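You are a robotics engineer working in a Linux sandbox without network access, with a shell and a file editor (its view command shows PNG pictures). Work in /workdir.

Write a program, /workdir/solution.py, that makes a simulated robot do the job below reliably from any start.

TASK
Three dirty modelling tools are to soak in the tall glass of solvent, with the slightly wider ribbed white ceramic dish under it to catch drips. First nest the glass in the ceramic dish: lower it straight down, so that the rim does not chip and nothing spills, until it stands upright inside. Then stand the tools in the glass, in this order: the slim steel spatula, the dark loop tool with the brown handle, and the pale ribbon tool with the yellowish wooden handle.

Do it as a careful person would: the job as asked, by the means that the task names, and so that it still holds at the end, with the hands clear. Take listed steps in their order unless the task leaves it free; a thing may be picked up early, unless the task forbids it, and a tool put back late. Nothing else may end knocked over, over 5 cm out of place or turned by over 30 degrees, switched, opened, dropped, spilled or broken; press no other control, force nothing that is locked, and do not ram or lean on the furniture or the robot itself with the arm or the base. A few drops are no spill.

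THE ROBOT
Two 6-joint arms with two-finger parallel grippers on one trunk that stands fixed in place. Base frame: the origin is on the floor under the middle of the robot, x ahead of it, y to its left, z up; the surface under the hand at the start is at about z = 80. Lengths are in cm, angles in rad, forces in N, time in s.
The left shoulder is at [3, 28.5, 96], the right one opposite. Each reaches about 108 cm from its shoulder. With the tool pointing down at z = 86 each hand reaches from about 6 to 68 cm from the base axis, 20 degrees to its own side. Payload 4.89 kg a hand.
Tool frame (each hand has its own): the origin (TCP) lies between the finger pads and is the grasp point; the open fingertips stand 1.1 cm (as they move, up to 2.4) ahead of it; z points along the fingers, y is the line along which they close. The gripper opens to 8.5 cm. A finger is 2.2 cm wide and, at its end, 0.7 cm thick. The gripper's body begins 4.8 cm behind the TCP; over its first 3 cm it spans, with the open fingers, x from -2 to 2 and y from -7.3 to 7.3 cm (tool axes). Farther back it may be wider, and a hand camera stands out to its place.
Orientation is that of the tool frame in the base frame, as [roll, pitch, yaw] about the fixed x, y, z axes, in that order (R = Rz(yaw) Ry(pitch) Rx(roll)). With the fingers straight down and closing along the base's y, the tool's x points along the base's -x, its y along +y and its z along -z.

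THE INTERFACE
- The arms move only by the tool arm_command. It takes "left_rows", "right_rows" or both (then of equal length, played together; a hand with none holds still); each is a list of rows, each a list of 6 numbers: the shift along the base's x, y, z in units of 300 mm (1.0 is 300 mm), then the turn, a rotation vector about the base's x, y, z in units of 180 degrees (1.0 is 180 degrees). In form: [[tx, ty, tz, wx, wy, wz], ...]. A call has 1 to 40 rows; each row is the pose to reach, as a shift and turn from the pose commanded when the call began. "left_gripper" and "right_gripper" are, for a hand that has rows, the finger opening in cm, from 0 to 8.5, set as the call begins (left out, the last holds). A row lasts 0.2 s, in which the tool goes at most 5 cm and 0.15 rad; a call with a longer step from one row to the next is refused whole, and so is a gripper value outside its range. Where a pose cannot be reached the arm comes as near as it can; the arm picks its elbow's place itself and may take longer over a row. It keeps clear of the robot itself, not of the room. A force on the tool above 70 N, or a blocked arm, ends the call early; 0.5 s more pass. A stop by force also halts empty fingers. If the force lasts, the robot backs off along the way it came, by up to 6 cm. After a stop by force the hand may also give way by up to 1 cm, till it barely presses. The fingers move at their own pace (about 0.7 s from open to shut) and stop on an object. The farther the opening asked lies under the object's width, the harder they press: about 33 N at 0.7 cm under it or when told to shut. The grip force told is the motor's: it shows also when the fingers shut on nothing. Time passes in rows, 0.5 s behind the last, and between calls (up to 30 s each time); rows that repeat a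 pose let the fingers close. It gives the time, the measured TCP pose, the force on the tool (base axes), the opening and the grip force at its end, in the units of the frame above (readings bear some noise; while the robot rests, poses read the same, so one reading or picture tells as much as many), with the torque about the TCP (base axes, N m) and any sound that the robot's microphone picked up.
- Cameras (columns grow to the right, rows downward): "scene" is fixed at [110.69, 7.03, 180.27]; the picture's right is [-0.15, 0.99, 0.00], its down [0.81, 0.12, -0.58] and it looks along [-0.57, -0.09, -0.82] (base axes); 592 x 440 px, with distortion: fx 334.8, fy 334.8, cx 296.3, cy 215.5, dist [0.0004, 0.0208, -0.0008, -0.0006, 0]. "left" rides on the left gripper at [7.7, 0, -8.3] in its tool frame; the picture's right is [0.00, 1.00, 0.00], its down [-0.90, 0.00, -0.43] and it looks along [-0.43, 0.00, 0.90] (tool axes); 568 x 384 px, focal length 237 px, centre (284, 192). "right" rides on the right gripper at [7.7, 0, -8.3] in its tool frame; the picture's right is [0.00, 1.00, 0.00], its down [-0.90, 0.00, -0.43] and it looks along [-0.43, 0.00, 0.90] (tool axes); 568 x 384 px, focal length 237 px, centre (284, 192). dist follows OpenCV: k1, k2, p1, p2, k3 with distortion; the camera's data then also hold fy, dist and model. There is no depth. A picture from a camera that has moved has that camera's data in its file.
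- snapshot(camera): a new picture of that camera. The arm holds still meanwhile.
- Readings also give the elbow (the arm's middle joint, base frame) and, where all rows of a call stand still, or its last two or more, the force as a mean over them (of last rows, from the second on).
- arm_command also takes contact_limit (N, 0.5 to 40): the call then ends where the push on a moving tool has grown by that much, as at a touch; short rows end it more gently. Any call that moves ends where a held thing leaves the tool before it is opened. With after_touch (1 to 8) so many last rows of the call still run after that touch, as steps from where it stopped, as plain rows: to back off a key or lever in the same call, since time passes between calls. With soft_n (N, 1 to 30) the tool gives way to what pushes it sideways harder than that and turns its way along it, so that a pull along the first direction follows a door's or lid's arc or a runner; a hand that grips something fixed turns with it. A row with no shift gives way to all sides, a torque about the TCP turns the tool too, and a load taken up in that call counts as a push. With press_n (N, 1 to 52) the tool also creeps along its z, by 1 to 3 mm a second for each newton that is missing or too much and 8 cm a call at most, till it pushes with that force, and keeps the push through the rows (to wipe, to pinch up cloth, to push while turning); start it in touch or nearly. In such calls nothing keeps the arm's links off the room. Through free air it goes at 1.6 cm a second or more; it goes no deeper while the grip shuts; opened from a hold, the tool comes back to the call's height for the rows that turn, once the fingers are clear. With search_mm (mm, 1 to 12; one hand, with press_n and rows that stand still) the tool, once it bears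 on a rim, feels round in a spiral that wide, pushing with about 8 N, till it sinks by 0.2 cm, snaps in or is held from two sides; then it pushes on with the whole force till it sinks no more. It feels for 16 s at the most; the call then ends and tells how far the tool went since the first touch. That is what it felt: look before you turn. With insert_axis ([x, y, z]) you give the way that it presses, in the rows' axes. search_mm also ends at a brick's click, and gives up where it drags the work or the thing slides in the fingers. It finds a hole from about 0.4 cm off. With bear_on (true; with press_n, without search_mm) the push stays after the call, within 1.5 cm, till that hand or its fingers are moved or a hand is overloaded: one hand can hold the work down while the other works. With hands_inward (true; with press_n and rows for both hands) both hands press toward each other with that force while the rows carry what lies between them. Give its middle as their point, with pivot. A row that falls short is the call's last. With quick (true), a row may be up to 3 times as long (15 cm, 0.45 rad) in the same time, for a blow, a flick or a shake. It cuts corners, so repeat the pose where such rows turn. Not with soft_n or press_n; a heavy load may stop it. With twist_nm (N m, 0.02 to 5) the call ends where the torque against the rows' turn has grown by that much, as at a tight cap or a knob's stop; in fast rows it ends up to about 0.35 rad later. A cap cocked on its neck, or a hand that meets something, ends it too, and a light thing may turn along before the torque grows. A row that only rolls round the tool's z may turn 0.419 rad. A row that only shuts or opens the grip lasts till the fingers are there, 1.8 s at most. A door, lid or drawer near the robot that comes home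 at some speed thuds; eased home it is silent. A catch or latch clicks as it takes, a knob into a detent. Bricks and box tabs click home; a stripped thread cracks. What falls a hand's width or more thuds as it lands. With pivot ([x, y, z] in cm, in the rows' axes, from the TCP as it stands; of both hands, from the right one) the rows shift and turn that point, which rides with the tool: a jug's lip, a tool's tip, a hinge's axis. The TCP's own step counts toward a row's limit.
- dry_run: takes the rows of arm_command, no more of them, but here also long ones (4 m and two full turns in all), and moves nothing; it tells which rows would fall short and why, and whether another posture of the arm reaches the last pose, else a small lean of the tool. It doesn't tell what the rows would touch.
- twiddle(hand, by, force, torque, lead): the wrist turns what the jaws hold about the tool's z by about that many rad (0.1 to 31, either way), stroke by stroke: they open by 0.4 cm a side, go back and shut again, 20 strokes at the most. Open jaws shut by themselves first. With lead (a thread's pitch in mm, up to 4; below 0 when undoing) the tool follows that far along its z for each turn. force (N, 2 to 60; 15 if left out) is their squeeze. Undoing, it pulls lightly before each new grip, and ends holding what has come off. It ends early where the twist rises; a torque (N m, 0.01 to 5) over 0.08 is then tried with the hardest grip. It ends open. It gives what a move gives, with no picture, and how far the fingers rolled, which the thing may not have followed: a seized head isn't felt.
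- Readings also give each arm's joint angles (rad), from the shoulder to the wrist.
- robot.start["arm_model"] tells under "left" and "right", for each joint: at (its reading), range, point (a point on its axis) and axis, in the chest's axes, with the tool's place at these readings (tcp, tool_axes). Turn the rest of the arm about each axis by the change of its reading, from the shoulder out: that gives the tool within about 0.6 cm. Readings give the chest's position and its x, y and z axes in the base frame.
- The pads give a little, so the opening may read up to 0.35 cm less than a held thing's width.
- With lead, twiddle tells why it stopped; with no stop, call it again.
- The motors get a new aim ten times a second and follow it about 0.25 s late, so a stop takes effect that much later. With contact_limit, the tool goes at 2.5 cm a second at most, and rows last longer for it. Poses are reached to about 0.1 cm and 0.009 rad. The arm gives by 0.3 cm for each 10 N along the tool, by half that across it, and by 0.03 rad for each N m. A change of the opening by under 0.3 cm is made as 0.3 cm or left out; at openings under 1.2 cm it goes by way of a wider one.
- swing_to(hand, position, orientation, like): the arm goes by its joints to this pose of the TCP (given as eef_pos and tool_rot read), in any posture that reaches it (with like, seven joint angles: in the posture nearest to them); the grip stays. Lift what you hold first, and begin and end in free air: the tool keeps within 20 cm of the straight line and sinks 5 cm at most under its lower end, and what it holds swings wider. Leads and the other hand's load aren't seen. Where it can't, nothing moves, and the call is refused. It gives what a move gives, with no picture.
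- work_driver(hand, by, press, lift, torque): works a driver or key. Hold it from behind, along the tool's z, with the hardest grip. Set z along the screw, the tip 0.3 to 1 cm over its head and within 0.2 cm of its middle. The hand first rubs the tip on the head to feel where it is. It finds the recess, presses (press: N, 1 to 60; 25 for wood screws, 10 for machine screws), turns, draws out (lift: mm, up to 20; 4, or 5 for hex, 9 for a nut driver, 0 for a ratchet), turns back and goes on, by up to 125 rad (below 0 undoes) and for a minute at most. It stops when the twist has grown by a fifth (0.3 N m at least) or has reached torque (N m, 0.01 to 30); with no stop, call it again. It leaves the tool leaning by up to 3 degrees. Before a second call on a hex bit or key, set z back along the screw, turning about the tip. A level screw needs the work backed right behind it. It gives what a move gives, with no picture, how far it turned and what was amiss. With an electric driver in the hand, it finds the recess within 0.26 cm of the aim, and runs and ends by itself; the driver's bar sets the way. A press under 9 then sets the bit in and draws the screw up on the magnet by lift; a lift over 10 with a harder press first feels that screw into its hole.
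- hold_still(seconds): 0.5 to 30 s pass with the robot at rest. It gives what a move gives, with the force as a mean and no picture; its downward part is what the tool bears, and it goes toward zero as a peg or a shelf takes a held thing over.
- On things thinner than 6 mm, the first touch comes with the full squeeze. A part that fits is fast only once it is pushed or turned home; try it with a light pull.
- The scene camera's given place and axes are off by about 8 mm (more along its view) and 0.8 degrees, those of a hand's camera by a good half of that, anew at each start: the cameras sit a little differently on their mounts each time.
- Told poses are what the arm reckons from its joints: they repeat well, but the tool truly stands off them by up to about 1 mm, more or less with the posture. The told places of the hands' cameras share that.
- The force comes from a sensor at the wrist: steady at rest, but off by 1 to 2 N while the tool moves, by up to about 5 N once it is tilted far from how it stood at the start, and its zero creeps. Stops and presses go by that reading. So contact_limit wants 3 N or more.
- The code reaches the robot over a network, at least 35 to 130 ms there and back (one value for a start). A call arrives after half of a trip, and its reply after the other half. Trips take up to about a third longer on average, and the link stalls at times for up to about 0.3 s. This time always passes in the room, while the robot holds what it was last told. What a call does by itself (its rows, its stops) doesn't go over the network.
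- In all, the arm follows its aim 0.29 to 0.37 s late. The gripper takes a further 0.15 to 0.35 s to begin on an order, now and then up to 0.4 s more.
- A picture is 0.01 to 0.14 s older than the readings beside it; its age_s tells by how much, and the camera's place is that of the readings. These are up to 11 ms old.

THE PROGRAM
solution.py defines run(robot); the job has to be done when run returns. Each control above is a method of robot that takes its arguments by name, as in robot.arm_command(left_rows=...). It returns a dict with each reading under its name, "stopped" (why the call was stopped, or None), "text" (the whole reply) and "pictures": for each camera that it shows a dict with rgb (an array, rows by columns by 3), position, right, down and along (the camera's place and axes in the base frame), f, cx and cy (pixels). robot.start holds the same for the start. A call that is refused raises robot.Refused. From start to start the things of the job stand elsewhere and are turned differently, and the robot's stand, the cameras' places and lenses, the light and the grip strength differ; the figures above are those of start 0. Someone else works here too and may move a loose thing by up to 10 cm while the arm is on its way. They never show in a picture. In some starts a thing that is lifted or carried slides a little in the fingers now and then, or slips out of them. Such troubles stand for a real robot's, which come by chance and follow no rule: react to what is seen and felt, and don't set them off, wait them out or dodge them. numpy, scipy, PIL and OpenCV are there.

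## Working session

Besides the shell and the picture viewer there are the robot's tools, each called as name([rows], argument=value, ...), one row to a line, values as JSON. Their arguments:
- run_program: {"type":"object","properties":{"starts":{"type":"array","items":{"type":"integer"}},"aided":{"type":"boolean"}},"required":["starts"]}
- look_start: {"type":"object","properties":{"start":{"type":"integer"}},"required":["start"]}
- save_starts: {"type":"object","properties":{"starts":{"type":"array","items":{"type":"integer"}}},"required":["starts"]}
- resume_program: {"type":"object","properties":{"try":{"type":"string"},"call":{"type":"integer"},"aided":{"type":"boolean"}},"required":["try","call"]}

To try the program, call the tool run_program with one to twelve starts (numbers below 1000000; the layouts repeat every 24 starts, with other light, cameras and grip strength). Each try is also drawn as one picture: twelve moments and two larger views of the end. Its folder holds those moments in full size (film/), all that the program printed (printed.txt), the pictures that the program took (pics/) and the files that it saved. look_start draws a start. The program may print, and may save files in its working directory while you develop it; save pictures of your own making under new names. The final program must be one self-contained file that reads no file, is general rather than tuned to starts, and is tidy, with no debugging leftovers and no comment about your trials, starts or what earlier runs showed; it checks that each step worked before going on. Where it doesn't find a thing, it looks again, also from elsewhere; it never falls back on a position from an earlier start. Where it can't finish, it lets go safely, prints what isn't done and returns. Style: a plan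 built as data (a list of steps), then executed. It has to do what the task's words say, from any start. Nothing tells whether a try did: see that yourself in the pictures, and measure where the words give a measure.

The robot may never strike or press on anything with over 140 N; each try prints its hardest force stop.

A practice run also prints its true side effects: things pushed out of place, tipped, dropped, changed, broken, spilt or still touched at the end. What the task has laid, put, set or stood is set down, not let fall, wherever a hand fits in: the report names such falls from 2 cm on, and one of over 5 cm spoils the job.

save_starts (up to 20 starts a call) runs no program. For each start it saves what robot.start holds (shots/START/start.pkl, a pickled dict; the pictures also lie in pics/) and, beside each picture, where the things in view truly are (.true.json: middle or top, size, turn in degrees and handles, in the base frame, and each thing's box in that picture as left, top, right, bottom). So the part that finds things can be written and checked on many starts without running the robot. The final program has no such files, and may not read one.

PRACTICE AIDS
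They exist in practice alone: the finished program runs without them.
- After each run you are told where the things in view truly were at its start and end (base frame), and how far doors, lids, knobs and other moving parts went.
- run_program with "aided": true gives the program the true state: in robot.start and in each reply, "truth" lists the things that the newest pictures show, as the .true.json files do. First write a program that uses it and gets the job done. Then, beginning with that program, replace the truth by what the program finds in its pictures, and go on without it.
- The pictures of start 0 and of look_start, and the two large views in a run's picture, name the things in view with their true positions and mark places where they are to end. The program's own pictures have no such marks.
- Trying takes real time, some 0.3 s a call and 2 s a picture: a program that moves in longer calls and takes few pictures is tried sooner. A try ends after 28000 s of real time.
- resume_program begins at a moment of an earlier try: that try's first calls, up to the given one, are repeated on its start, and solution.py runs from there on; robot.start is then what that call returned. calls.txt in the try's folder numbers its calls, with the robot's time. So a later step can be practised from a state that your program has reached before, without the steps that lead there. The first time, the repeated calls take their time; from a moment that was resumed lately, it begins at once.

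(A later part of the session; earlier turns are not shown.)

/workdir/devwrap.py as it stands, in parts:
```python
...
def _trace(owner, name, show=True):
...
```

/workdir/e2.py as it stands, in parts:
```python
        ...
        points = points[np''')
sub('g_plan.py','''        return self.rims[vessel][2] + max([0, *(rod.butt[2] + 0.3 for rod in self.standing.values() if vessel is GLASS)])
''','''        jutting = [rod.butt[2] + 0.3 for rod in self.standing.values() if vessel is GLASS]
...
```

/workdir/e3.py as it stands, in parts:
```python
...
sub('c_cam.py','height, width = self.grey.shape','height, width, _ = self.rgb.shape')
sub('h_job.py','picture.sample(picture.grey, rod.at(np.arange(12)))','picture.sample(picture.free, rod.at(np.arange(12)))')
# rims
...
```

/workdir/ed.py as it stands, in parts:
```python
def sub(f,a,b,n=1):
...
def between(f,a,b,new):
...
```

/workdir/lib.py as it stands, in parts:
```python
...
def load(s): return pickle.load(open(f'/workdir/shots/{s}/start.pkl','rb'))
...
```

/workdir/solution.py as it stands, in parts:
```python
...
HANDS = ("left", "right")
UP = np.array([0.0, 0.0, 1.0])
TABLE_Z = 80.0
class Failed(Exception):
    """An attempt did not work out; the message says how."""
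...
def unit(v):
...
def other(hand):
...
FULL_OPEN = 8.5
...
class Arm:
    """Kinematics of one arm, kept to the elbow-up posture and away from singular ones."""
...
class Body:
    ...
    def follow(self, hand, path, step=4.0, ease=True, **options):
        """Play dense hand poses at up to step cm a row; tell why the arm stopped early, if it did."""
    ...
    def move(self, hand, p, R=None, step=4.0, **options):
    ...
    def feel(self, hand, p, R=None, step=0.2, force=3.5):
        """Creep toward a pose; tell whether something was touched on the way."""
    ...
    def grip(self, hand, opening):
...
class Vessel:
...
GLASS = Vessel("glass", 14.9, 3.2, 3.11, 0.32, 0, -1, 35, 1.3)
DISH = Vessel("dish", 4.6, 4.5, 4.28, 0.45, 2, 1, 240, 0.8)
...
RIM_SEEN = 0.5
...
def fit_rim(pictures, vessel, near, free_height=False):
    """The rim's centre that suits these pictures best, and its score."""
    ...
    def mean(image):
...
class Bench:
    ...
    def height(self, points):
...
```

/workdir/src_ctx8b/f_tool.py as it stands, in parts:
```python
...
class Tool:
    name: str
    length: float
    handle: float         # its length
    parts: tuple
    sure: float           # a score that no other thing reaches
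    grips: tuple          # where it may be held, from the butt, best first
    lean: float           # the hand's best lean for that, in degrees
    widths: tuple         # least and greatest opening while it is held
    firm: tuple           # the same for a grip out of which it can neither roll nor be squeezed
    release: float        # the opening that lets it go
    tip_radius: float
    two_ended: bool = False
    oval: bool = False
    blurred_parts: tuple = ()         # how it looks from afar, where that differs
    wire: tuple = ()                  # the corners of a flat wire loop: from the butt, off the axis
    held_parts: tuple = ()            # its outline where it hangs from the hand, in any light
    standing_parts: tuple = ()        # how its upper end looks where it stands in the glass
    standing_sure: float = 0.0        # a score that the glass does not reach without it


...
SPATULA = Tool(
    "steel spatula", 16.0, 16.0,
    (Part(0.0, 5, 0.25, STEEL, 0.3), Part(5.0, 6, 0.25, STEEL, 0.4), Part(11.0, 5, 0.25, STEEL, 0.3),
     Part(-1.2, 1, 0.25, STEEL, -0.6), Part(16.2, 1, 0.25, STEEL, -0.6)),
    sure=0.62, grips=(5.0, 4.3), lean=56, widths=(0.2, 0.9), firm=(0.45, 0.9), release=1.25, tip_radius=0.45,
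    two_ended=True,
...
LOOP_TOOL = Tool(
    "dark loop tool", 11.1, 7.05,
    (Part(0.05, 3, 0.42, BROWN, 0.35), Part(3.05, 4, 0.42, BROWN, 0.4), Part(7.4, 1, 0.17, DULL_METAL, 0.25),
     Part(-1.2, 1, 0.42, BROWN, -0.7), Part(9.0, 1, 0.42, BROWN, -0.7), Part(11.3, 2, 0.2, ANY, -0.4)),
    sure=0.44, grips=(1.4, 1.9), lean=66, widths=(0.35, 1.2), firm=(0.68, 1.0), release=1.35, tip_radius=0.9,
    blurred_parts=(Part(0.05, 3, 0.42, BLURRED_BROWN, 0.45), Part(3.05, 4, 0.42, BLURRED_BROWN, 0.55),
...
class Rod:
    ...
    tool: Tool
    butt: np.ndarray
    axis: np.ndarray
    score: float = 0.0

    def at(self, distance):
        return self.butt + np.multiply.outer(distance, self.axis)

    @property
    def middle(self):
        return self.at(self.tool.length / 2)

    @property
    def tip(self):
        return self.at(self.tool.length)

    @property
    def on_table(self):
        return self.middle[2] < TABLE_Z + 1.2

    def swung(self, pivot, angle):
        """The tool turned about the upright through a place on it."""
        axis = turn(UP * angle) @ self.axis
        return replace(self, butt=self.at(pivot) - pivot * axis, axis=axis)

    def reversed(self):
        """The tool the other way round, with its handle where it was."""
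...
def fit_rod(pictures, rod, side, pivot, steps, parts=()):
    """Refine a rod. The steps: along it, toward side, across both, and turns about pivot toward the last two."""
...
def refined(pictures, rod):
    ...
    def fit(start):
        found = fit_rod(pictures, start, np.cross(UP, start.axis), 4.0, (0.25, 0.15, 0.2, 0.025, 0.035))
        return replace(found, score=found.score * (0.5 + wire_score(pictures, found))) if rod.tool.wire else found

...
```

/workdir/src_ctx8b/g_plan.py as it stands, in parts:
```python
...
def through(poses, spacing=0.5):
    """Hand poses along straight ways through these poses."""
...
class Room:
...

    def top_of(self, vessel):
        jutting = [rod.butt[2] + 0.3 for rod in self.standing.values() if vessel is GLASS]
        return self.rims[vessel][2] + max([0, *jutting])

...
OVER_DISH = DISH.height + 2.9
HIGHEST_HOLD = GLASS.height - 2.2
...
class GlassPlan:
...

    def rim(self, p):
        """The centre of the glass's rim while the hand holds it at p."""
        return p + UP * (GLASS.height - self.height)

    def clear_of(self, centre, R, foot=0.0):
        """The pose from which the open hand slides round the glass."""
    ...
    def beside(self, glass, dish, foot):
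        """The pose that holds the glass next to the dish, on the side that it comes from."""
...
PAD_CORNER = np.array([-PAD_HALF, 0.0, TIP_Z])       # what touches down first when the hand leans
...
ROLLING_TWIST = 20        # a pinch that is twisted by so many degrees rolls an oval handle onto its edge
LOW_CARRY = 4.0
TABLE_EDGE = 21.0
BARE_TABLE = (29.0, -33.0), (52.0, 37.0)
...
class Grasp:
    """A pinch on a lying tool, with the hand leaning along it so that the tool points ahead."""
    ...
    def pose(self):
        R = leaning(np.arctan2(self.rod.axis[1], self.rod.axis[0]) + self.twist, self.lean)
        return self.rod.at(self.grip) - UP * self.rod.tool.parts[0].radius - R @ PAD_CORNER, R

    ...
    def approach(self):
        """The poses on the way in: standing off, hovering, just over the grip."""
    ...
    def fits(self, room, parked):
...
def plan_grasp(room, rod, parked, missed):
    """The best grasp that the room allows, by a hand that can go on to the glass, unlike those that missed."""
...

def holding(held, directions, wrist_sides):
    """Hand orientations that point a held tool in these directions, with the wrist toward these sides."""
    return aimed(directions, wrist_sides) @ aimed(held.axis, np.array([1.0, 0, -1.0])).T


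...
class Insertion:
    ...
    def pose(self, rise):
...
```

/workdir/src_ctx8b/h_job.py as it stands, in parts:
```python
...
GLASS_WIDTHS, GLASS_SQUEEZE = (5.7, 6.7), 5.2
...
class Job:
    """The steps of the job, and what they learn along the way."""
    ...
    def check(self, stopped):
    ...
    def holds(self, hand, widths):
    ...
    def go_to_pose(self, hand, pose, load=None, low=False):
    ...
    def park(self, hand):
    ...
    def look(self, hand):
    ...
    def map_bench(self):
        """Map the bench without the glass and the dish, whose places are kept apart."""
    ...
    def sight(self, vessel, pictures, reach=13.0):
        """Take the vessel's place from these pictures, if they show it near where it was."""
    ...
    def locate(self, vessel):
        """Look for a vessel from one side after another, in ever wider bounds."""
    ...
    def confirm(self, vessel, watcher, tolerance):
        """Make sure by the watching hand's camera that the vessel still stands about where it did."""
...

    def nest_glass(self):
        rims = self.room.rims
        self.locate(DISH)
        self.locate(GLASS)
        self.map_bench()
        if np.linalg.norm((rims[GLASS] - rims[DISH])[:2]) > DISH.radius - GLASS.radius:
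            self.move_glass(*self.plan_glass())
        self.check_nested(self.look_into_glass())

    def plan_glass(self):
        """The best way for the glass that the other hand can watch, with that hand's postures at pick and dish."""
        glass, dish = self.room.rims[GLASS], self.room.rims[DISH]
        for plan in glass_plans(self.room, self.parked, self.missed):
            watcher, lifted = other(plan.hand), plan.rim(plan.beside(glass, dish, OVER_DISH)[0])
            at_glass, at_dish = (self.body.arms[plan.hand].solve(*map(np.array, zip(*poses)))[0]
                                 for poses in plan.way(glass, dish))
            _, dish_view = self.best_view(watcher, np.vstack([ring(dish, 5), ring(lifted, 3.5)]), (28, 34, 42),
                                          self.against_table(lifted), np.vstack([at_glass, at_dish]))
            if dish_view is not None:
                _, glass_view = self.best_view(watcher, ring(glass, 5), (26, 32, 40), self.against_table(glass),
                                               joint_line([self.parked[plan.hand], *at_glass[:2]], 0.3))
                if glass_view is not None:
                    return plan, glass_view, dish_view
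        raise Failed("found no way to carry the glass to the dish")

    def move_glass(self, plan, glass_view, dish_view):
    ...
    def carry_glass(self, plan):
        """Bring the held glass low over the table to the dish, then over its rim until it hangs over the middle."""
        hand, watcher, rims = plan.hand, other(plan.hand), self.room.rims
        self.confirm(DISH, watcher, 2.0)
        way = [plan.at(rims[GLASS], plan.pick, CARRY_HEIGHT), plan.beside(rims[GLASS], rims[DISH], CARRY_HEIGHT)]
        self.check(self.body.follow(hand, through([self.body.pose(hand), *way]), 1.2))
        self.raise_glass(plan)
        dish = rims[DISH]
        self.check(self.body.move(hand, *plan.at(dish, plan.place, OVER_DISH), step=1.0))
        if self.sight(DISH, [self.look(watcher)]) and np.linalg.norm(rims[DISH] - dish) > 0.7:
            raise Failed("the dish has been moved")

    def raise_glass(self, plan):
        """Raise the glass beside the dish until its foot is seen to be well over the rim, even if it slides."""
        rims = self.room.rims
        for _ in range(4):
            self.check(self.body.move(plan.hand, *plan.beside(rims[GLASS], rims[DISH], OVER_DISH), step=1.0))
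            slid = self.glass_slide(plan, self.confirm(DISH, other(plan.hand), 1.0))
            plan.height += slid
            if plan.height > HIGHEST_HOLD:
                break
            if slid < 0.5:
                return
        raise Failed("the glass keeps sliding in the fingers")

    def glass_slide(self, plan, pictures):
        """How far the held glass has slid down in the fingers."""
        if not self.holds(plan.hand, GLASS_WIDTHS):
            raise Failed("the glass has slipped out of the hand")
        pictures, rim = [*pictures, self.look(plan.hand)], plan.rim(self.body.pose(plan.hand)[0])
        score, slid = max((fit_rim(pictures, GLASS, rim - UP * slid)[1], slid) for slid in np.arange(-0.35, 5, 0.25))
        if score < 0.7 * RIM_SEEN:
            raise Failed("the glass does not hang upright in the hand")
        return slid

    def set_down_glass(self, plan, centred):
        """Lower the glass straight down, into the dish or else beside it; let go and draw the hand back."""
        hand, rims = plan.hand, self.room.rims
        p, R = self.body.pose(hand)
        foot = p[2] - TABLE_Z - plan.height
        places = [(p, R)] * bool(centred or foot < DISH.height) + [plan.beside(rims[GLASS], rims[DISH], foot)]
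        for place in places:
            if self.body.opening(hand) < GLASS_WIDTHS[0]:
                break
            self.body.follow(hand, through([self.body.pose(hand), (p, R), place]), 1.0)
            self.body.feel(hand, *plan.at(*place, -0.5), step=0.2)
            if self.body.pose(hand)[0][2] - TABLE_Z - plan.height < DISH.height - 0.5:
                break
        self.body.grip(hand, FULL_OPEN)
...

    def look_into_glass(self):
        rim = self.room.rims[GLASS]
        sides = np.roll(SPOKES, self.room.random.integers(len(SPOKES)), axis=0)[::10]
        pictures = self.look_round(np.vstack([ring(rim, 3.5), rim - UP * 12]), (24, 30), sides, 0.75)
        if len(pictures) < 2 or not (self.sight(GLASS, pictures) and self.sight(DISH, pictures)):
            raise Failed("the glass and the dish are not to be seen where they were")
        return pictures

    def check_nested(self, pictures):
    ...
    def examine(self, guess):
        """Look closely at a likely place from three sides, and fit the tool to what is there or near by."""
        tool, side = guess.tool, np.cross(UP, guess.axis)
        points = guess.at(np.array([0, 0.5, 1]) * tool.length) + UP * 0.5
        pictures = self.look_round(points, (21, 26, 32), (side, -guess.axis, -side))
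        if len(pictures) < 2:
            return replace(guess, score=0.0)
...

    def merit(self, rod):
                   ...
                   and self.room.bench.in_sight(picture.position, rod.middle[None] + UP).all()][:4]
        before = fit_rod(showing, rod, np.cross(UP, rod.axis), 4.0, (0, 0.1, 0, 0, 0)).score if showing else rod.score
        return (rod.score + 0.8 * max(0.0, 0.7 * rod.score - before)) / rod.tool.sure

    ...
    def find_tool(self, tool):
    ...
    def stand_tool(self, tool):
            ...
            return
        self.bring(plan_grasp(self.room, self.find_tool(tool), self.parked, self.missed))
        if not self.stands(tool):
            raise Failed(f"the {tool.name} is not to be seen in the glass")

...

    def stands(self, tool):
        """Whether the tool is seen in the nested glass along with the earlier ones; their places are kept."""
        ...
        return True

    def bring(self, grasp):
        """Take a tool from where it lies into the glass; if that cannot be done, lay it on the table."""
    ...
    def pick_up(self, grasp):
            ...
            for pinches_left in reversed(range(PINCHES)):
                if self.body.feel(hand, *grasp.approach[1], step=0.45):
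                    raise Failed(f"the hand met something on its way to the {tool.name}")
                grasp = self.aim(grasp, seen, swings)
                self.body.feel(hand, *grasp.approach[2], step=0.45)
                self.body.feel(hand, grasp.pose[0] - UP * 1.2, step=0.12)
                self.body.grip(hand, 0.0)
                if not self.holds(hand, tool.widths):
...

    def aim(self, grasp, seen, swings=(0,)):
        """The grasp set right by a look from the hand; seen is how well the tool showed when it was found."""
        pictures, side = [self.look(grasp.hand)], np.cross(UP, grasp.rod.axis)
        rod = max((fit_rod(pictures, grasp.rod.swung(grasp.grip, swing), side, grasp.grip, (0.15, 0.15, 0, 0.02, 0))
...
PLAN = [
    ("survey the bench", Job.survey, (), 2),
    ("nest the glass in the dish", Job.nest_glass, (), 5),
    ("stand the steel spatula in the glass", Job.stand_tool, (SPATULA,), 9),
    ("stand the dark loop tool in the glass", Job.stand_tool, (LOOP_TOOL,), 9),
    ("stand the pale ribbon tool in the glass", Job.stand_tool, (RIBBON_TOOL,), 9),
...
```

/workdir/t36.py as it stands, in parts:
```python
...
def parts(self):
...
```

View /workdir/v/a.png

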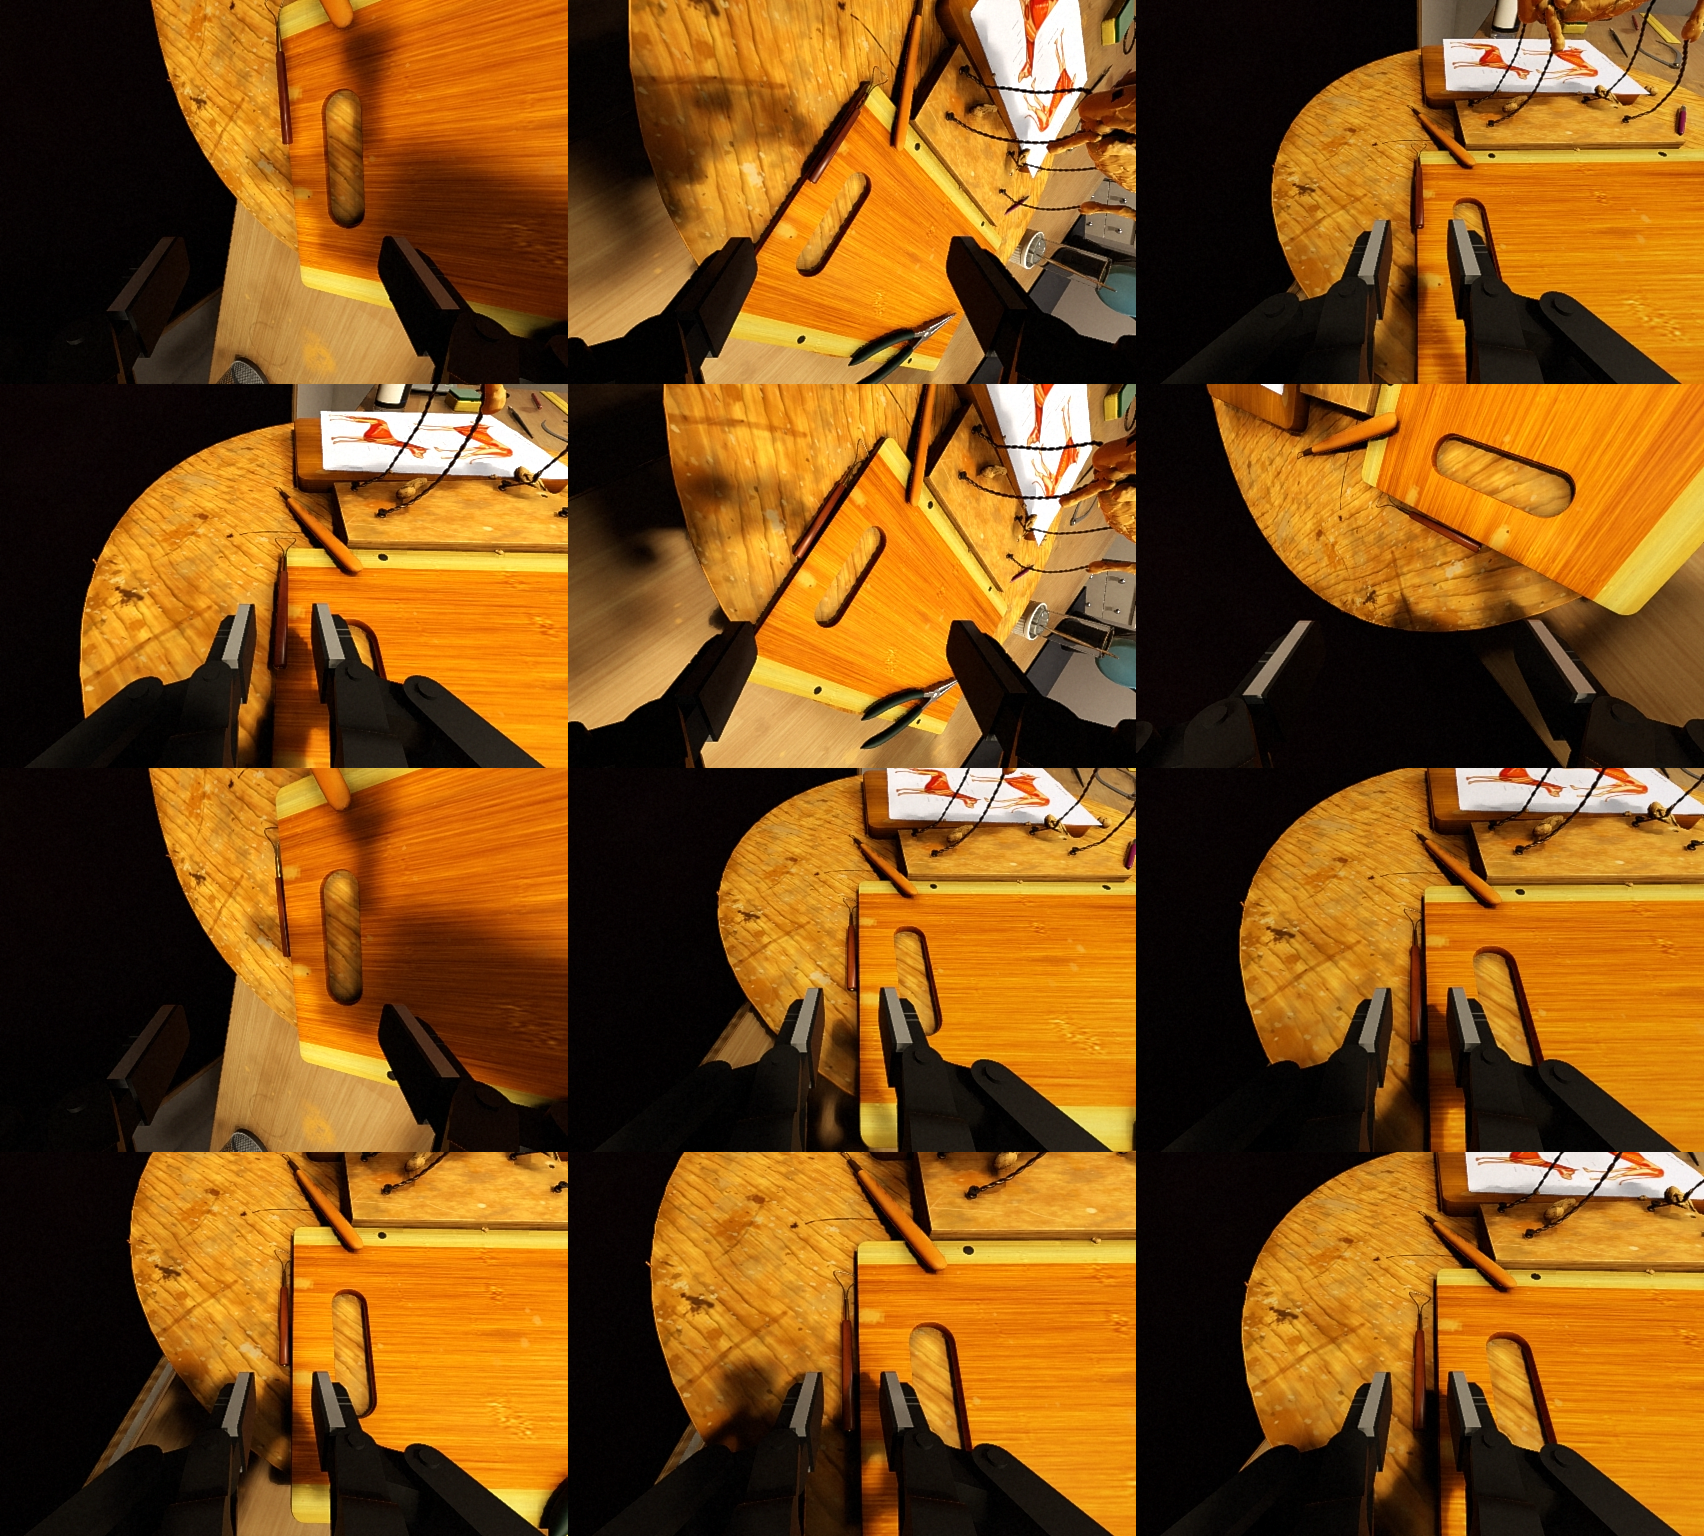

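```bash
cd /workdir && cat mk.sh devwrap.py; echo ------; cat exp2.py; echo -----; cat exp5.py; echo ----; cat lib.py; cat ed.py
```

```text
cat src/*.py devwrap.py > solution.py


# ======== development wrapper (not part of the final program)
import pickle, time, traceback, builtins
np.set_printoptions(precision=2, suppress=True, linewidth=200)
_out = open('log.txt', 'w'); _log = []; _state = dict(job=None, stack=[], truth={}, t0=time.time())
def note(*a):
    j = _state['job']; _out.write('%5.0f %4.0f ' % (j.body.now['t'] if j else 0, time.time() - _state['t0']) + ' '.join(map(str, a)) + '\n'); _out.flush()
def print(*a):
    builtins.print(*a); note('PRINT', *a)
def _fmt(v):
    if isinstance(v, Rod): return 'Rod(%s butt %s tip %s %.2f)' % (v.tool.name[:6], v.butt, v.tip, v.score)
    if isinstance(v, (Tool, Vessel)): return v.name
    if isinstance(v, Insertion): return 'Ins(az %d tilt %d least %.2f)' % (np.degrees(np.arctan2(v.R[1, 0], v.R[0, 0])), np.degrees(np.arccos(-v.R[2, 2])), v.least)
    if isinstance(v, Grasp): return 'Grasp(%s %.1f lean %d twist %d)' % (v.hand, v.grip, round(np.degrees(v.lean)), round(np.degrees(v.twist))) + _fmt(v.rod)
    if isinstance(v, GlassPlan): return 'GP(%s %.1f az %d %d)' % (v.hand, v.height, *[np.degrees(np.arctan2(R[1, 0], R[0, 0])) for R in (v.pick, v.place)])
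    if isinstance(v, dict): return _fmt(list(v.values()))
    if isinstance(v, (tuple, list)): return '(' + ', '.join(_fmt(x) for x in v) + ')'
    if isinstance(v, float): return '%.2f' % v
    if isinstance(v, np.ndarray) and v.size > 6: return '[..]'
    return str(v)
def _trace(owner, name, show=True):
    f = owner[name] if isinstance(owner, dict) else getattr(owner, name)
    def g(*a, **k):
        _state['stack'].append(name)
        try:
            r = f(*a, **k)
            if show and not (name == 'fit_rod' and {"merit", "examine", "standing_in", "in_fingers", "aim"} & set(_state['stack'])): note(' ' * len(_state['stack']), name, [x.name for x in a if isinstance(x, (Tool, Vessel))] or '', '->', _fmt(r), show(a) if callable(show) else '')
            return r
        finally: _state['stack'].pop()
    owner.__setitem__(name, g) if isinstance(owner, dict) else setattr(owner, name, g)
def _tr(name):
    t = _state['truth'].get(name); return 'TRUE %s yaw %s tilt %s z %s' % (t['centre'], t['yaw'], t['tilt'], t['foot_top_z']) if t else ''
_trace(Job, 'plan_glass')
for _n in ('plan_grasp', 'plan_insertion', 'fit_rod', 'lying_candidates'): _trace(globals(), _n, _n != 'lying_candidates' and (_n != 'fit_rod' or (lambda a: '')))
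for _n in ('survey_pictures', 'find_tool', 'pick_up', 'insert', 'take_glass', 'carry_glass', 'locate', 'check_nested', 'look_into_glass', 'merit', 'carry_tool', 'lay_down'):
    if hasattr(Job, _n): _trace(Job, _n, _n in ('pick_up', 'insert', 'carry_tool', 'lay_down'))
_trace(Job, "aim"); _trace(Job, 'examine', lambda a: ('guess', _fmt(a[1]), _tr(a[1].tool.name)))
_trace(globals(), 'plan_laying')
_trace(globals(), 'fit_rim', lambda a: [np.round(rim_score(p, a[1], a[2]), 2) for p in a[0]] if len(a) > 3 else ''); _trace(Job, 'glass_slide'); _trace(globals(), 'in_fingers')
_trace(Job, 'sight', lambda a: (a[0].room.rims[a[1]], _tr('tall glass' if a[1] is GLASS else 'spirit dish')))
_trace(Job, 'stands', lambda a: _tr(a[1].name)); _trace(globals(), 'standing_in')
_trace(Body, 'feel', lambda a: (a[0].pose(a[1])[0] - a[2], a[0].now[a[1] + '_ft_force'], a[0].opening(a[1])))
_trace(Body, 'grip')
_command = Body.command
def _cmd(self, hand, rows, **o):
    r = _command(self, hand, rows, **o); _state['calls'] = _state.get('calls', 0) + 1
    if r and 'as was asked' not in r: note('STOP call', _state['calls'], hand, r, self.pose(hand)[0], self.opening(hand), self.now.get('sound'))
    return r
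Body.command = _cmd
_init = Job.__init__
def _new(self, robot):
    _init(self, robot); _state['job'] = self; snap = robot.snapshot
    class R:
        def snapshot(_, camera):
            x = snap(camera=camera); _state['calls'] = _state.get('calls', 0) + 1
            d = dict(x['pictures'][camera]); d['rgb'] = cv2.imencode('.png', np.asarray(d['rgb']))[1]
            tag = 'survey' if 'survey_pictures' in _state['stack'] and self.room.bench is None else '/'.join(_state['stack'])
            _log.append(dict(tag=tag, cam=camera, pic=d, now={k: v for k, v in self.body.now.items() if k not in ('pictures', 'arm_model', 'text', 'truth')}, truth=x.get('truth')))
            if tag != 'survey': note('    pic', len(_log) - 1, 'call', _state['calls'], camera, tag, self.body.pose(camera)[0])
            for t in x.get('truth') or []:
                o = _state['truth'].get(t['name'])
                if o and not t['name'].startswith(('clay cr', 'clay pe', 'clay co')) and np.linalg.norm(np.subtract(o['centre'], t['centre'])) > .25: note('      MOVED', t['name'], t['centre'], t.get('yaw'), t.get('tilt'), t.get('foot_top_z'))
                _state['truth'][t['name']] = t
            return x
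    self.robot = R()
Job.__init__ = _new
_run = run
def run(robot):
    try: _run(robot)
    except Exception: note(traceback.format_exc()); raise
    finally:
        j = _state['job']; pickle.dump(_log, open('log.pkl', 'wb'))
        pickle.dump({h: c.mount for h, c in j.cameras.items()}, open('mounts.pkl', 'wb'))
        if j.room.bench: pickle.dump({k: (np.float16(v) if k == 'free' else v) for k, v in j.room.bench.__dict__.items()}, open('bench.pkl', 'wb'))
------

_raise = Job.raise_glass
def _r(self, plan):
    if not _state.get('done'):
        _state['done'] = True
        g = self.room.rims[GLASS]
        off = 1.4 if g[1] < -35 else 2.6 if g[1] < -20 else 3.9 if g[1] < -12 else 5.6
        note('PRINT offset', off); plan.height -= off
    return _raise(self, plan)
Job.raise_glass = _r
del PLAN[2:5]
-----
import pickle
def aimed(z,az):
    z=unit(z); x=heading(az); x=unit(x-z*(x@z)); return np.column_stack([x,np.cross(z,x),z])
PASSES={'right':[((66,-10,125),(54,-10,125),3,50,(.9,.5)),
((82,-22,125),(58,-22,125),4,70,(.6,1.0)),((34,-6,118),(33,-42,118),4,180,(0,0))],
'left':[((33,42,118),(34,6,118),4,180,(0,0)),
((58,4,124),(58,22,124),3,-50,(.9,-.3)),
((70,24,122),(84,24,122),3,-60,(.55,-.6)),
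((88,32,125),(66,32,125),5,-75,(.4,-1.0)),
((66,44,119),(52,44,119),3,235,(.25,.1))]}
def run(robot):
    B=Body(robot); log=[]
    def snap(c,tag):
        x=robot.snapshot(camera=c); log.append(dict(tag=tag,cam=c,pic=x['pictures'][c],now={k:v for k,v in B.now.items() if k not in('pictures','arm_model','text','truth')},truth=x.get('truth')))
    def go(h,p,R,step=4):
        q,ok=B.arms[h].solve(np.array(p,float),R)
        s=B.follow(h,B.arms[h].poses(joint_line([B.joints(h),q[0]])),step)
        if s: print(s)
    go('left',(40,48,122),leaning(np.pi))
    for h in ('right','left'):
        for a,b,n,az,d in PASSES[h]:
            for p in np.linspace(a,b,n):
                go(h,p,aimed([*d,-1],np.radians(az))); snap(h,'survey')
        go(h,(40,48 if h=='left' else -48,122),leaning(np.pi))
    pickle.dump(log,open('log.pkl','wb'))
----
import glob,pickle
for _f in sorted(glob.glob('/workdir/src/*.py')): exec(compile(open(_f).read(),_f,'exec'))
np.set_printoptions(precision=2,suppress=True,linewidth=170)
def load(s): return pickle.load(open(f'/workdir/shots/{s}/start.pkl','rb'))
class FakeRobot:
    class Refused(Exception): pass
    def __init__(s,st): s.start=st
def robot_balls(arms,now):
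    out=[]
    for h in HANDS:
        w=now[h+'_grip_width']
        c,r=arms[h].balls(np.array(now[h+'_joint angles'])[Arm.JOINTS],np.vstack([finger_balls(w),gripper_balls(w)])); out.append(np.column_stack([c[0],r]))
    return np.vstack(out)
def loadrun(path):
    L=pickle.load(open(path+'/log.pkl','rb')); st=load(0); arms={h:Arm(st,h) for h in HANDS}; mounts={h:Camera() for h in HANDS}
    P=[]
    for e in L:
        if e['cam']=='scene': continue
        p=Picture(mounts[e['cam']],e['pic'],robot_balls(arms,e['now'])); p.hand=e['cam']; p.tag=e['tag']; p.truth={t['name']:t for t in e.get('truth') or []}; p.now=e['now']; P.append(p)
    return P,mounts
RUNS=['runs/005_start0']+['runs/006_start%d'%i for i in range(1,9)]
def bgr(p): return np.uint8(p.rgb[...,::-1]).copy()
from mont import mont
def getrun(run):
    P,m=loadrun(run); M=pickle.load(open('mounts.pkl','rb'))
    if run not in M:
        calibrate([p for p in P if p.tag=='survey'],list(m.values())); M[run]={h:v.mount.copy() for h,v in m.items()}; pickle.dump(M,open('mounts.pkl','wb'))
    for h in m: m[h].mount[:]=M[run][h]
    balance_colours([p for p in P if p.tag=='survey'],list(m.values()))
    for p in P: p.free=p.clear_of(p.robot_balls,0.3)
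    return P
def truth0(run):
    s=int(run.split('start')[1])%24; d={}
    import json
    for c in ('left','right','scene'):
        for t in json.load(open(f'shots/{s}/pics/000_{c}.true.json'))['things']: d[t['name']]=t
    return d
def topview(cloud,k=4,lo=(10,-70),hi=(120,70)):
    n=((hi[0]-lo[0])*2,(hi[1]-lo[1])*2); H=np.full(n,np.nan); ij=np.int32((cloud[:,:2]-lo)*2); ok=(ij>=0).all(1)&(ij<n).all(1)
    o=np.argsort(cloud[ok,2]); H[tuple(ij[ok][o].T)]=cloud[ok,2][o]
    return colour(H,k)
def colour(H,k):
    v=np.uint8(np.interp(np.nan_to_num(H),[79,81,85,88,112],[0,40,80,190,255])); im=cv2.applyColorMap(v,cv2.COLORMAP_TURBO); im[np.isnan(H)]=255
    return cv2.resize(im,None,fx=k/2,fy=k/2,interpolation=cv2.INTER_NEAREST)
SURV=['runs/011_start%d'%i for i in (0,1,11,12,13,14)]
import os
def getcloud(run,P):
    f=run+'/cloud.npy'
    if not os.path.exists(f): np.save(f,surface_points([p for p in P if p.tag=='survey']))
    return np.load(f)
def getbench(run,P):
    T=truth0(run); return Bench(getcloud(run,P),[np.array(T[n]['centre']) for n in('tall glass','spirit dish')])

def true_rod(run,name):
    sg,z0,sl,half={'steel spatula':(-1,85.78,0,7.85),'dark loop tool':(1,87.0,0,5.65),'pale ribbon tool':(1,86.65,-0.105,8.0)}[name]
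    t=truth0(run)[name]; u=unit(heading(np.radians(t['yaw']+(1.0 if sg>0 else 0)))*sg+UP*sl); return np.array([*t['centre'][:2],z0])-half*u,u
def showtones(v):
    s=np.exp(np.clip(v[...,0],2,7)); g=(s*(1-v[...,1]+v[...,2]))/3; return np.uint8(np.clip(np.stack([g-v[...,2]*s,g,g+v[...,1]*s],-1),0,255))
def getlog(run,which=None):
    """pictures of a devwrap run, and its bench"""
    L=pickle.load(open(run+'/log.pkl','rb')); st=load(0); arms={h:Arm(st,h) for h in HANDS}; cams={h:Camera() for h in HANDS}
    for h,m in pickle.load(open(run+'/mounts.pkl','rb')).items(): cams[h].mount[:]=m
    P=[]
    for e in L:
        d=dict(e['pic']); d['rgb']=cv2.imdecode(d['rgb'],cv2.IMREAD_UNCHANGED)
        p=Picture(cams[e['cam']],d,robot_balls(arms,e['now'])); p.hand=e['cam']; p.tag=e['tag']; p.truth={t['name']:t for t in e.get('truth') or []}; p.now=e['now']; P.append(p)
    balance_colours([p for p in P if p.tag=='survey'],list(cams.values()))
    b=Bench.__new__(Bench); b.__dict__=pickle.load(open(run+'/bench.pkl','rb')); b.free=np.float32(b.free)
    return P,b
TOOLS={'steel spatula':SPATULA,'dark loop tool':LOOP_TOOL,'pale ribbon tool':RIBBON_TOOL}
COLL=['runs/014_start%d'%i for i in (2,3,5,9,12,14)]
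def strip(p,butt,axis,length,k=20,w=2.5,m=2.5):
    side=unit(np.cross(axis,butt+axis*length/2-p.position))
    s,t=np.meshgrid(np.arange(-m,length+m,1/k),np.arange(-w,w,1/k))
    v,seen=p.sample(np.float32(p.rgb/p.camera.cast),butt+s[...,None]*axis+t[...,None]*side)
    return np.uint8(np.clip(v[...,::-1],0,255)*(0.5+0.5*seen[...,None]))
def parts_of(pics,rod,coloured=()):
    global tool_score
    keep=tool_score; out=[]
    def spy(parts,ev): out.append(np.array(ev)[:,0]); return keep(parts,ev)
    tool_score=spy
    try: s=rod_scores(pics,rod.tool,rod.butt[None],rod.axis[None],coloured)[0]
    finally: tool_score=keep
    return round(s,2),out[0]
import copyreg
def cached(run):
    f=run+'/P.pkl'
    if not os.path.exists(f):
        P,b=getlog(run)
        pickle.dump([(dict(p.__dict__,camera=None,rgb=np.uint8(p.rgb),grey=None),p.camera.cast) for p in P],open(f,'wb'))
    P=[]
    for d,cast in pickle.load(open(f,'rb')):
        p=Picture.__new__(Picture); p.__dict__=d; p.camera=Camera(); p.camera.cast=cast; p.grey=p.rgb@np.float32([.3,.5,.2]); P.append(p)
    b=Bench.__new__(Bench); b.__dict__=pickle.load(open(run+'/bench.pkl','rb')); b.free=np.float32(b.free)
    return P,b
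def sub(f,a,b,n=1):
    f='/workdir/src/'+f; s=open(f).read(); assert s.count(a)>=1,(f,a); assert n==0 or s.count(a)==1,('twice',a); open(f,'w').write(s.replace(a,b))
def between(f,a,b,new):
    f='/workdir/src/'+f; s=open(f).read(); i=s.index(a); j=s.index(b,i) if b else len(s); open(f,'w').write(s[:i]+new+s[j:])
```

```bash
cd /workdir && cp -r src src_ctx9_before && cat > e4.py <<'EOF'
from ed import *
# ---- glass
sub('g_plan.py', '''    def rim(self, p):
        """The centre''', '''    def foot(self, p):
        """How far the glass's foot is over the table while the hand holds it at p."""
        return p[2] - TABLE_Z - self.height

    def rim(self, p):
        """The centre''')
sub('g_plan.py', '''    def top_of(self, vessel):''', '''    @property
    def nested(self):
        return np.linalg.norm((self.rims[GLASS] - self.rims[DISH])[:2]) < DISH.radius

    def settle_glass(self, spot):
        """Note that the glass stands here, on the table or on the dish's floor."""
        self.rims[GLASS] = np.r_[spot[:2], TABLE_Z + GLASS.height]
        self.rims[GLASS][2] += DISH.floor * self.nested

    def top_of(self, vessel):''')
between('h_job.py', '    def nest_glass(self):', '    def plan_glass', '''    def nest_glass(self):
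        self.locate(DISH)
        self.locate(GLASS)
        self.room.settle_glass(self.room.rims[GLASS])
        self.map_bench()
        if not self.room.nested:
            self.move_glass(*self.plan_glass())
        self.check_nested(self.look_into_glass())

''')
between('h_job.py', '        self.check(self.body.move(hand, *plan.at(dish, plan.place, OVER_DISH), step=1.0))', '    def look_into_glass', '''        self.check(self.body.move(hand, *plan.at(dish, plan.place, OVER_DISH), step=1.0))
        pictures = [self.look(watcher)]
        self.glass_slide(plan, pictures)
        if self.sight(DISH, pictures) and np.linalg.norm(rims[DISH] - dish) > 0.7:
            raise Failed("the dish has been moved")

    def raise_glass(self, plan):
        """Raise the glass beside the dish until its foot is seen to be well over the rim, even if it slides."""
        rims = self.room.rims
        for _ in range(4):
            self.check(self.body.move(plan.hand, *plan.beside(rims[GLASS], rims[DISH], OVER_DISH), step=1.0))
            slid = self.glass_slide(plan, self.confirm(DISH, other(plan.hand), 1.0))
            if plan.height > HIGHEST_HOLD:
                break
            if slid < 0.5:
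                return
        raise Failed("the glass keeps sliding in the fingers")

    def glass_slide(self, plan, pictures):
        """How far the held glass has slid down in the fingers; the plan is set right by that."""
        if not self.holds(plan.hand, GLASS_WIDTHS):
            raise Failed("the glass has slipped out of the hand")
        pictures, rim = [*pictures, self.look(plan.hand)], plan.rim(self.body.pose(plan.hand)[0])
        score, slid = max((fit_rim(pictures, GLASS, rim - UP * slid)[1], slid)
                          for slid in np.arange(-0.35, GLASS.height + 1.5 - plan.height, 0.25))
        if score < 0.7 * RIM_SEEN:
            raise Failed("the glass does not hang upright in the hand")
        plan.height += slid
        return slid

    def lower_glass(self, plan):
        """Lower the held glass straight down until it touches. An early touch may mean that it has slid."""
        hand = plan.hand
        for _ in range(2):
            if self.holds(hand, GLASS_WIDTHS):
                self.body.feel(hand, *plan.at(*self.body.pose(hand), -0.5), step=0.2)
            if plan.foot(self.body.pose(hand)[0]) < DISH.floor + 0.6:
                return
            with contextlib.suppress(Failed):
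                self.glass_slide(plan, [self.look(other(hand))])

    def set_down_glass(self, plan, centred):
        """Set the glass down, in the dish or else beside it; let go and draw the hand back."""
        hand, rims = plan.hand, self.room.rims
        if centred or plan.foot(self.body.pose(hand)[0]) < DISH.height:
            self.lower_glass(plan)
        here = self.body.pose(hand)
        if self.holds(hand, GLASS_WIDTHS) and plan.foot(here[0]) > DISH.height - 0.5:
            way = [here, plan.at(*here, OVER_DISH), plan.beside(rims[GLASS], rims[DISH], OVER_DISH)]
            self.body.follow(hand, through(way), 1.0)
            self.lower_glass(plan)
        self.body.grip(hand, FULL_OPEN)
        p, R = self.body.pose(hand)
        self.room.settle_glass(p)
        self.body.move(hand, *plan.clear_of(p, R, plan.foot(p)), step=1.0)

''')
# ---- push
sub('g_plan.py', '''    lean: float
    twist: float

''', '''    lean: float
    twist: float
    aside: float = 0.0    # how far the hand is to the tool's left

''')
sub('g_plan.py', '''        return self.rod.at(self.grip) - UP * self.rod.tool.parts[0].radius - R @ PAD_CORNER, R''',
 '''        return self.rod.underside(self.grip) + self.aside * self.rod.left - R @ PAD_CORNER, R''')
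sub('f_tool.py', '''    @property
    def on_table(self):''', '''    @property
    def left(self):
        return np.cross(UP, self.axis)

    @property
    def on_table(self):''')
sub('f_tool.py', '''    def swung(self, pivot, angle):''', '''    def underside(self, distance):
        return self.at(distance) - UP * self.tool.parts[0].radius

    def swung(self, pivot, angle):''')
sub('f_tool.py', 'fit_rod(pictures, start, np.cross(UP, start.axis), 4.0', 'fit_rod(pictures, start, start.left, 4.0')
sub('h_job.py', 'tool, side = guess.tool, np.cross(UP, guess.axis)\n', 'tool = guess.tool\n')
sub('h_job.py', '(side, -guess.axis, -side)', '(guess.left, -guess.axis, -guess.left)')
sub('h_job.py', 'fit_rod(showing, rod, np.cross(UP, rod.axis), 4.0', 'fit_rod(showing, rod, rod.left, 4.0')
sub('h_job.py', 'pictures, side = [self.look(grasp.hand)], np.cross(UP, grasp.rod.axis)', 'pictures, side = [self.look(grasp.hand)], grasp.rod.left')
sub('g_plan.py', '''def holding(held, directions''', '''def plan_push(room, rod, parked):
    """If a ledge leaves a finger no room beside a tool: where shut fingers start to push it out by its end."""
    for end in (rod, rod.reversed())[:1 + rod.tool.two_ended]:
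        spots = end.underside(rod.tool.grips[0] + np.arange(-1, 2))
        left, right = ((room.bench.height(spots + side * 2.5 * end.left) - spots[:, 2]).mean() for side in (1, -1))
        if max(left, right) > LEDGE > min(left, right):
            aside = np.copysign(room.random.uniform(0.35, 0.55), right - left)
            for (setback, lean, twist), hand in itertools.product(PUSHES, HANDS):
                push = Grasp(hand, end, -setback, np.radians(lean), np.radians(twist), aside)
                if push.fits(room, parked):
                    return push
    return None


def holding(held, directions''')
sub('g_plan.py', '''LOW_CARRY = 4.0
''', '''LEDGE = 0.5               # ground that is this much higher keeps a finger from reaching a tool
PUSHES = ((1.3, 66, 0), (1.7, 55, 0), (2.8, 0, 0), (0.7, 0, 180))     # how far behind a tool's end, lean, twist
LOW_CARRY = 4.0
''')
sub('h_job.py', '''        self.bring(plan_grasp(self.room, self.find_tool(tool), self.parked, self.missed))
''', '''        rod = self.find_tool(tool)
        if self.just_missed(rod) and (push := plan_push(self.room, rod, self.parked)):
            self.push_out(push)
            rod = self.find_tool(tool)
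        self.bring(plan_grasp(self.room, rod, self.parked, self.missed))
''')
sub('h_job.py', '''    def stands(self, tool):''', '''    def just_missed(self, rod):
        return any(np.linalg.norm(p - rod.middle) < rod.tool.length / 2 + 2 for p, _ in self.missed[-1:])

    def stands(self, tool):''')
sub('h_job.py', '''                if self.body.feel(hand, *grasp.approach[1], step=0.45):
                    raise Failed(f"the hand met something on its way to the {tool.name}")
                grasp = self.aim(grasp, seen, swings)
                self.body.feel(hand, *grasp.approach[2], step=0.45)
                self.body.feel(hand, grasp.pose[0] - UP * 1.2, step=0.12)
''', '''                grasp = self.touch_down(grasp, seen, swings)
''')
sub('h_job.py', '''    def aim(self, grasp, seen, swings=(0,)):''', '''    def push_out(self, push):
        """Push a tool slantwise by its end with shut fingers, so that it swings out into the open."""
        hand, seen = push.hand, push.rod.score
        self.park(other(hand))
        self.go_to_pose(hand, push.approach[0])
        self.body.grip(hand, 0.0)
        try:
            push = self.touch_down(self.aim(push, seen), seen)
            ahead, away = unit(push.rod.axis * [1, 1, 0]), unit(push.aside * push.rod.left)
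            self.body.move(hand, self.body.pose(hand)[0] + UP * 0.15)
            for stroke in 1.6 * ahead, 4.0 * ahead + 2.2 * away:
                self.body.feel(hand, self.body.pose(hand)[0] + stroke, step=0.3)
        finally:
            self.body.follow(hand, through([self.body.pose(hand), *push.approach[1::-1]]), 1.5)

    def touch_down(self, grasp, seen, swings=(0,)):
        """Bring the fingertips down to the ground by the tool; give the grasp as last set right on the way."""
        hand = grasp.hand
        if self.body.feel(hand, *grasp.approach[1], step=0.45):
            raise Failed(f"the hand met something on its way to the {grasp.rod.tool.name}")
        grasp = self.aim(grasp, seen, swings)
        self.body.feel(hand, *grasp.approach[2], step=0.45)
        self.body.feel(hand, grasp.pose[0] - UP * 1.2, step=0.12)
        return grasp

    def aim(self, grasp, seen, swings=(0,)):''')
EOF
python e4.py && python - <<'EOF'
import pickle,re
s=open('/workdir/devwrap.py').read()
s=s.replace("pickle.dump({k: (np.float16(v) if k == 'free' else v) for k, v in j.room.bench.__dict__.items()}, open('bench.pkl', 'wb'))","pickle.dump(j.room.bench.__dict__, open('bench.pkl', 'wb'))")
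s=s.replace("_trace(globals(), 'plan_laying')","_trace(globals(), 'plan_laying'); _trace(globals(), 'plan_push'); _trace(Job, 'push_out'); _trace(Job, 'lower_glass')")
s=s.replace("'Grasp(%s %.1f lean %d twist %d)' % (v.hand, v.grip, round(np.degrees(v.lean)), round(np.degrees(v.twist)))","'Grasp(%s %.1f lean %d twist %d aside %.2f)' % (v.hand, v.grip, round(np.degrees(v.lean)), round(np.degrees(v.twist)), v.aside)")
open('/workdir/devwrap.py','w').write(s)
s=open('/workdir/lib.py').read()
s=s.replace("; b.free=np.float32(b.free)","").replace(",grey=None)",")").replace(" p.grey=p.rgb@np.float32([.3,.5,.2]);","")
open('/workdir/lib.py','w').write(s)
st=pickle.load(open('/workdir/shots/11/start.pkl','rb'))
am=st['arm_model']
import numpy as np
def plain(v):
    return {k:plain(x) for k,x in v.items()} if isinstance(v,dict) else np.asarray(v).tolist()
open('/workdir/exp6.py','w').write('''

_AM = %r
_ai = Arm.__init__
def _arm(self, start, hand):
    if 'arm_model' not in start: start = dict(start, arm_model=_AM)
    _ai(self, start, hand)
Arm.__init__ = _arm
def _up(job):
    for h in HANDS:
        p, R = job.body.pose(h)
        if p[2] < 105: job.body.move(h, p + UP * 10); job.body.move(h, np.r_[p[0] - 15, p[1] + 10, 125]); job.body.grip(h, FULL_OPEN)
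def _nested(job):
    job.room.settle_glass(job.room.rims[DISH]); job.locate(GLASS); job.stands(SPATULA)
PLAN[:] = [("up", _up, (), 1), ("survey", Job.survey, (), 2), ("nested", _nested, (), 1), ("loop", Job.stand_tool, (LOOP_TOOL,), 4), PLAN[-1]]
''' % plain(am))
EOF
cat src/*.py devwrap.py exp6.py > solution.py; python -c "import ast;ast.parse(open('/workdir/solution.py').read())"; awk 'length>120' src/*.py; sed -n 150,166p runs/035_start1019/calls.txt
```

```text
150 367.2 s arm_command
151 367.3 s snapshot
152 373.4 s arm_command
153 373.5 s snapshot
154 389.0 s arm_command
155 392.0 s arm_command
156 392.1 s snapshot
157 396.1 s arm_command
158 396.2 s snapshot
159 397.8 s arm_command
160 400.8 s arm_command
161 403.3 s arm_command
162 405.7 s arm_command
163 411.7 s arm_command
164 414.9 s arm_command
165 420.6 s arm_command
166 420.8 s snapshot
```

resume_program(try="035_start1019", call=164, aided=true)

```text
start 1019: the program ran to its end; ended at 969 s after 204 calls; force stops 0; side effects: none; picture: runs/036_start1019/film.png
truly, at the start (base frame, cm): tall glass middle [26.8, -8.7, 87.5], turned 108.0 degrees; spirit dish middle [44.3, -10.1, 82.3], turned -74.0 degrees; steel spatula middle [59.5, -3.8, 85.8], turned -95.0 degrees; dark loop tool middle [92.4, 19.8, 86.8], turned -69.0 degrees; pale ribbon tool middle [93.6, 11.0, 86.4], turned -43.0 degrees
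truly, at the end (base frame, cm): tall glass middle [44.3, -10.2, 88.3], turned 109.0 degrees; spirit dish middle [44.3, -10.1, 82.3], turned -74.0 degrees; steel spatula middle [44.7, -8.4, 90.1], turned 77.0 degrees; dark loop tool middle [94.2, 18.7, 85.8], turned -69.0 degrees; pale ribbon tool middle [93.7, 10.9, 86.4], turned -44.0 degrees; clay pellet middle [49.9, 57.7, 81.2]; calipers leg middle [50.0, -47.0, 80.4], turned to 0.0 degrees (shut -10.0, open 70.0); clay coil middle [54.2, 55.8, 81.0]; calipers middle [54.1, -49.2, 80.4], turned -84.0 degrees; clay pellet middle [50.7, 64.4, 81.1]; clay pellet middle [58.7, 53.3, 81.2]; aluminium tray middle [54.5, 60.5, 80.6], turned -86.0 degrees; clay pellet middle [49.6, 68.2, 81.0]
truly, parts that move: bench cleaner bottle trigger turns from 0 (shut) to 20 (open) degrees: -0 at the start, -0 to -0 on the way, -0 at the end; calipers leg turns from -10 (shut) to 70 (open) degrees: 0 at the start, 0 to 0 on the way, 0 at the end; pliers arm turns from 0 (shut) to 32 (open) degrees: 0 at the start, 0 to 0 on the way, 0 at the end; plywood turntable turns from 0 (shut) to 360 (open) degrees: 0 at the start, -0.8 to 0.1 on the way, -0.7 at the end
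Trying to loop: the fingers did not close on the dark loop tool.
Trying to loop: the fingers did not close on the dark loop tool.
Trying to loop: the fingers did not close on the dark loop tool.
Trying to loop: the fingers did not close on the dark loop tool.
Not done: loop.
```

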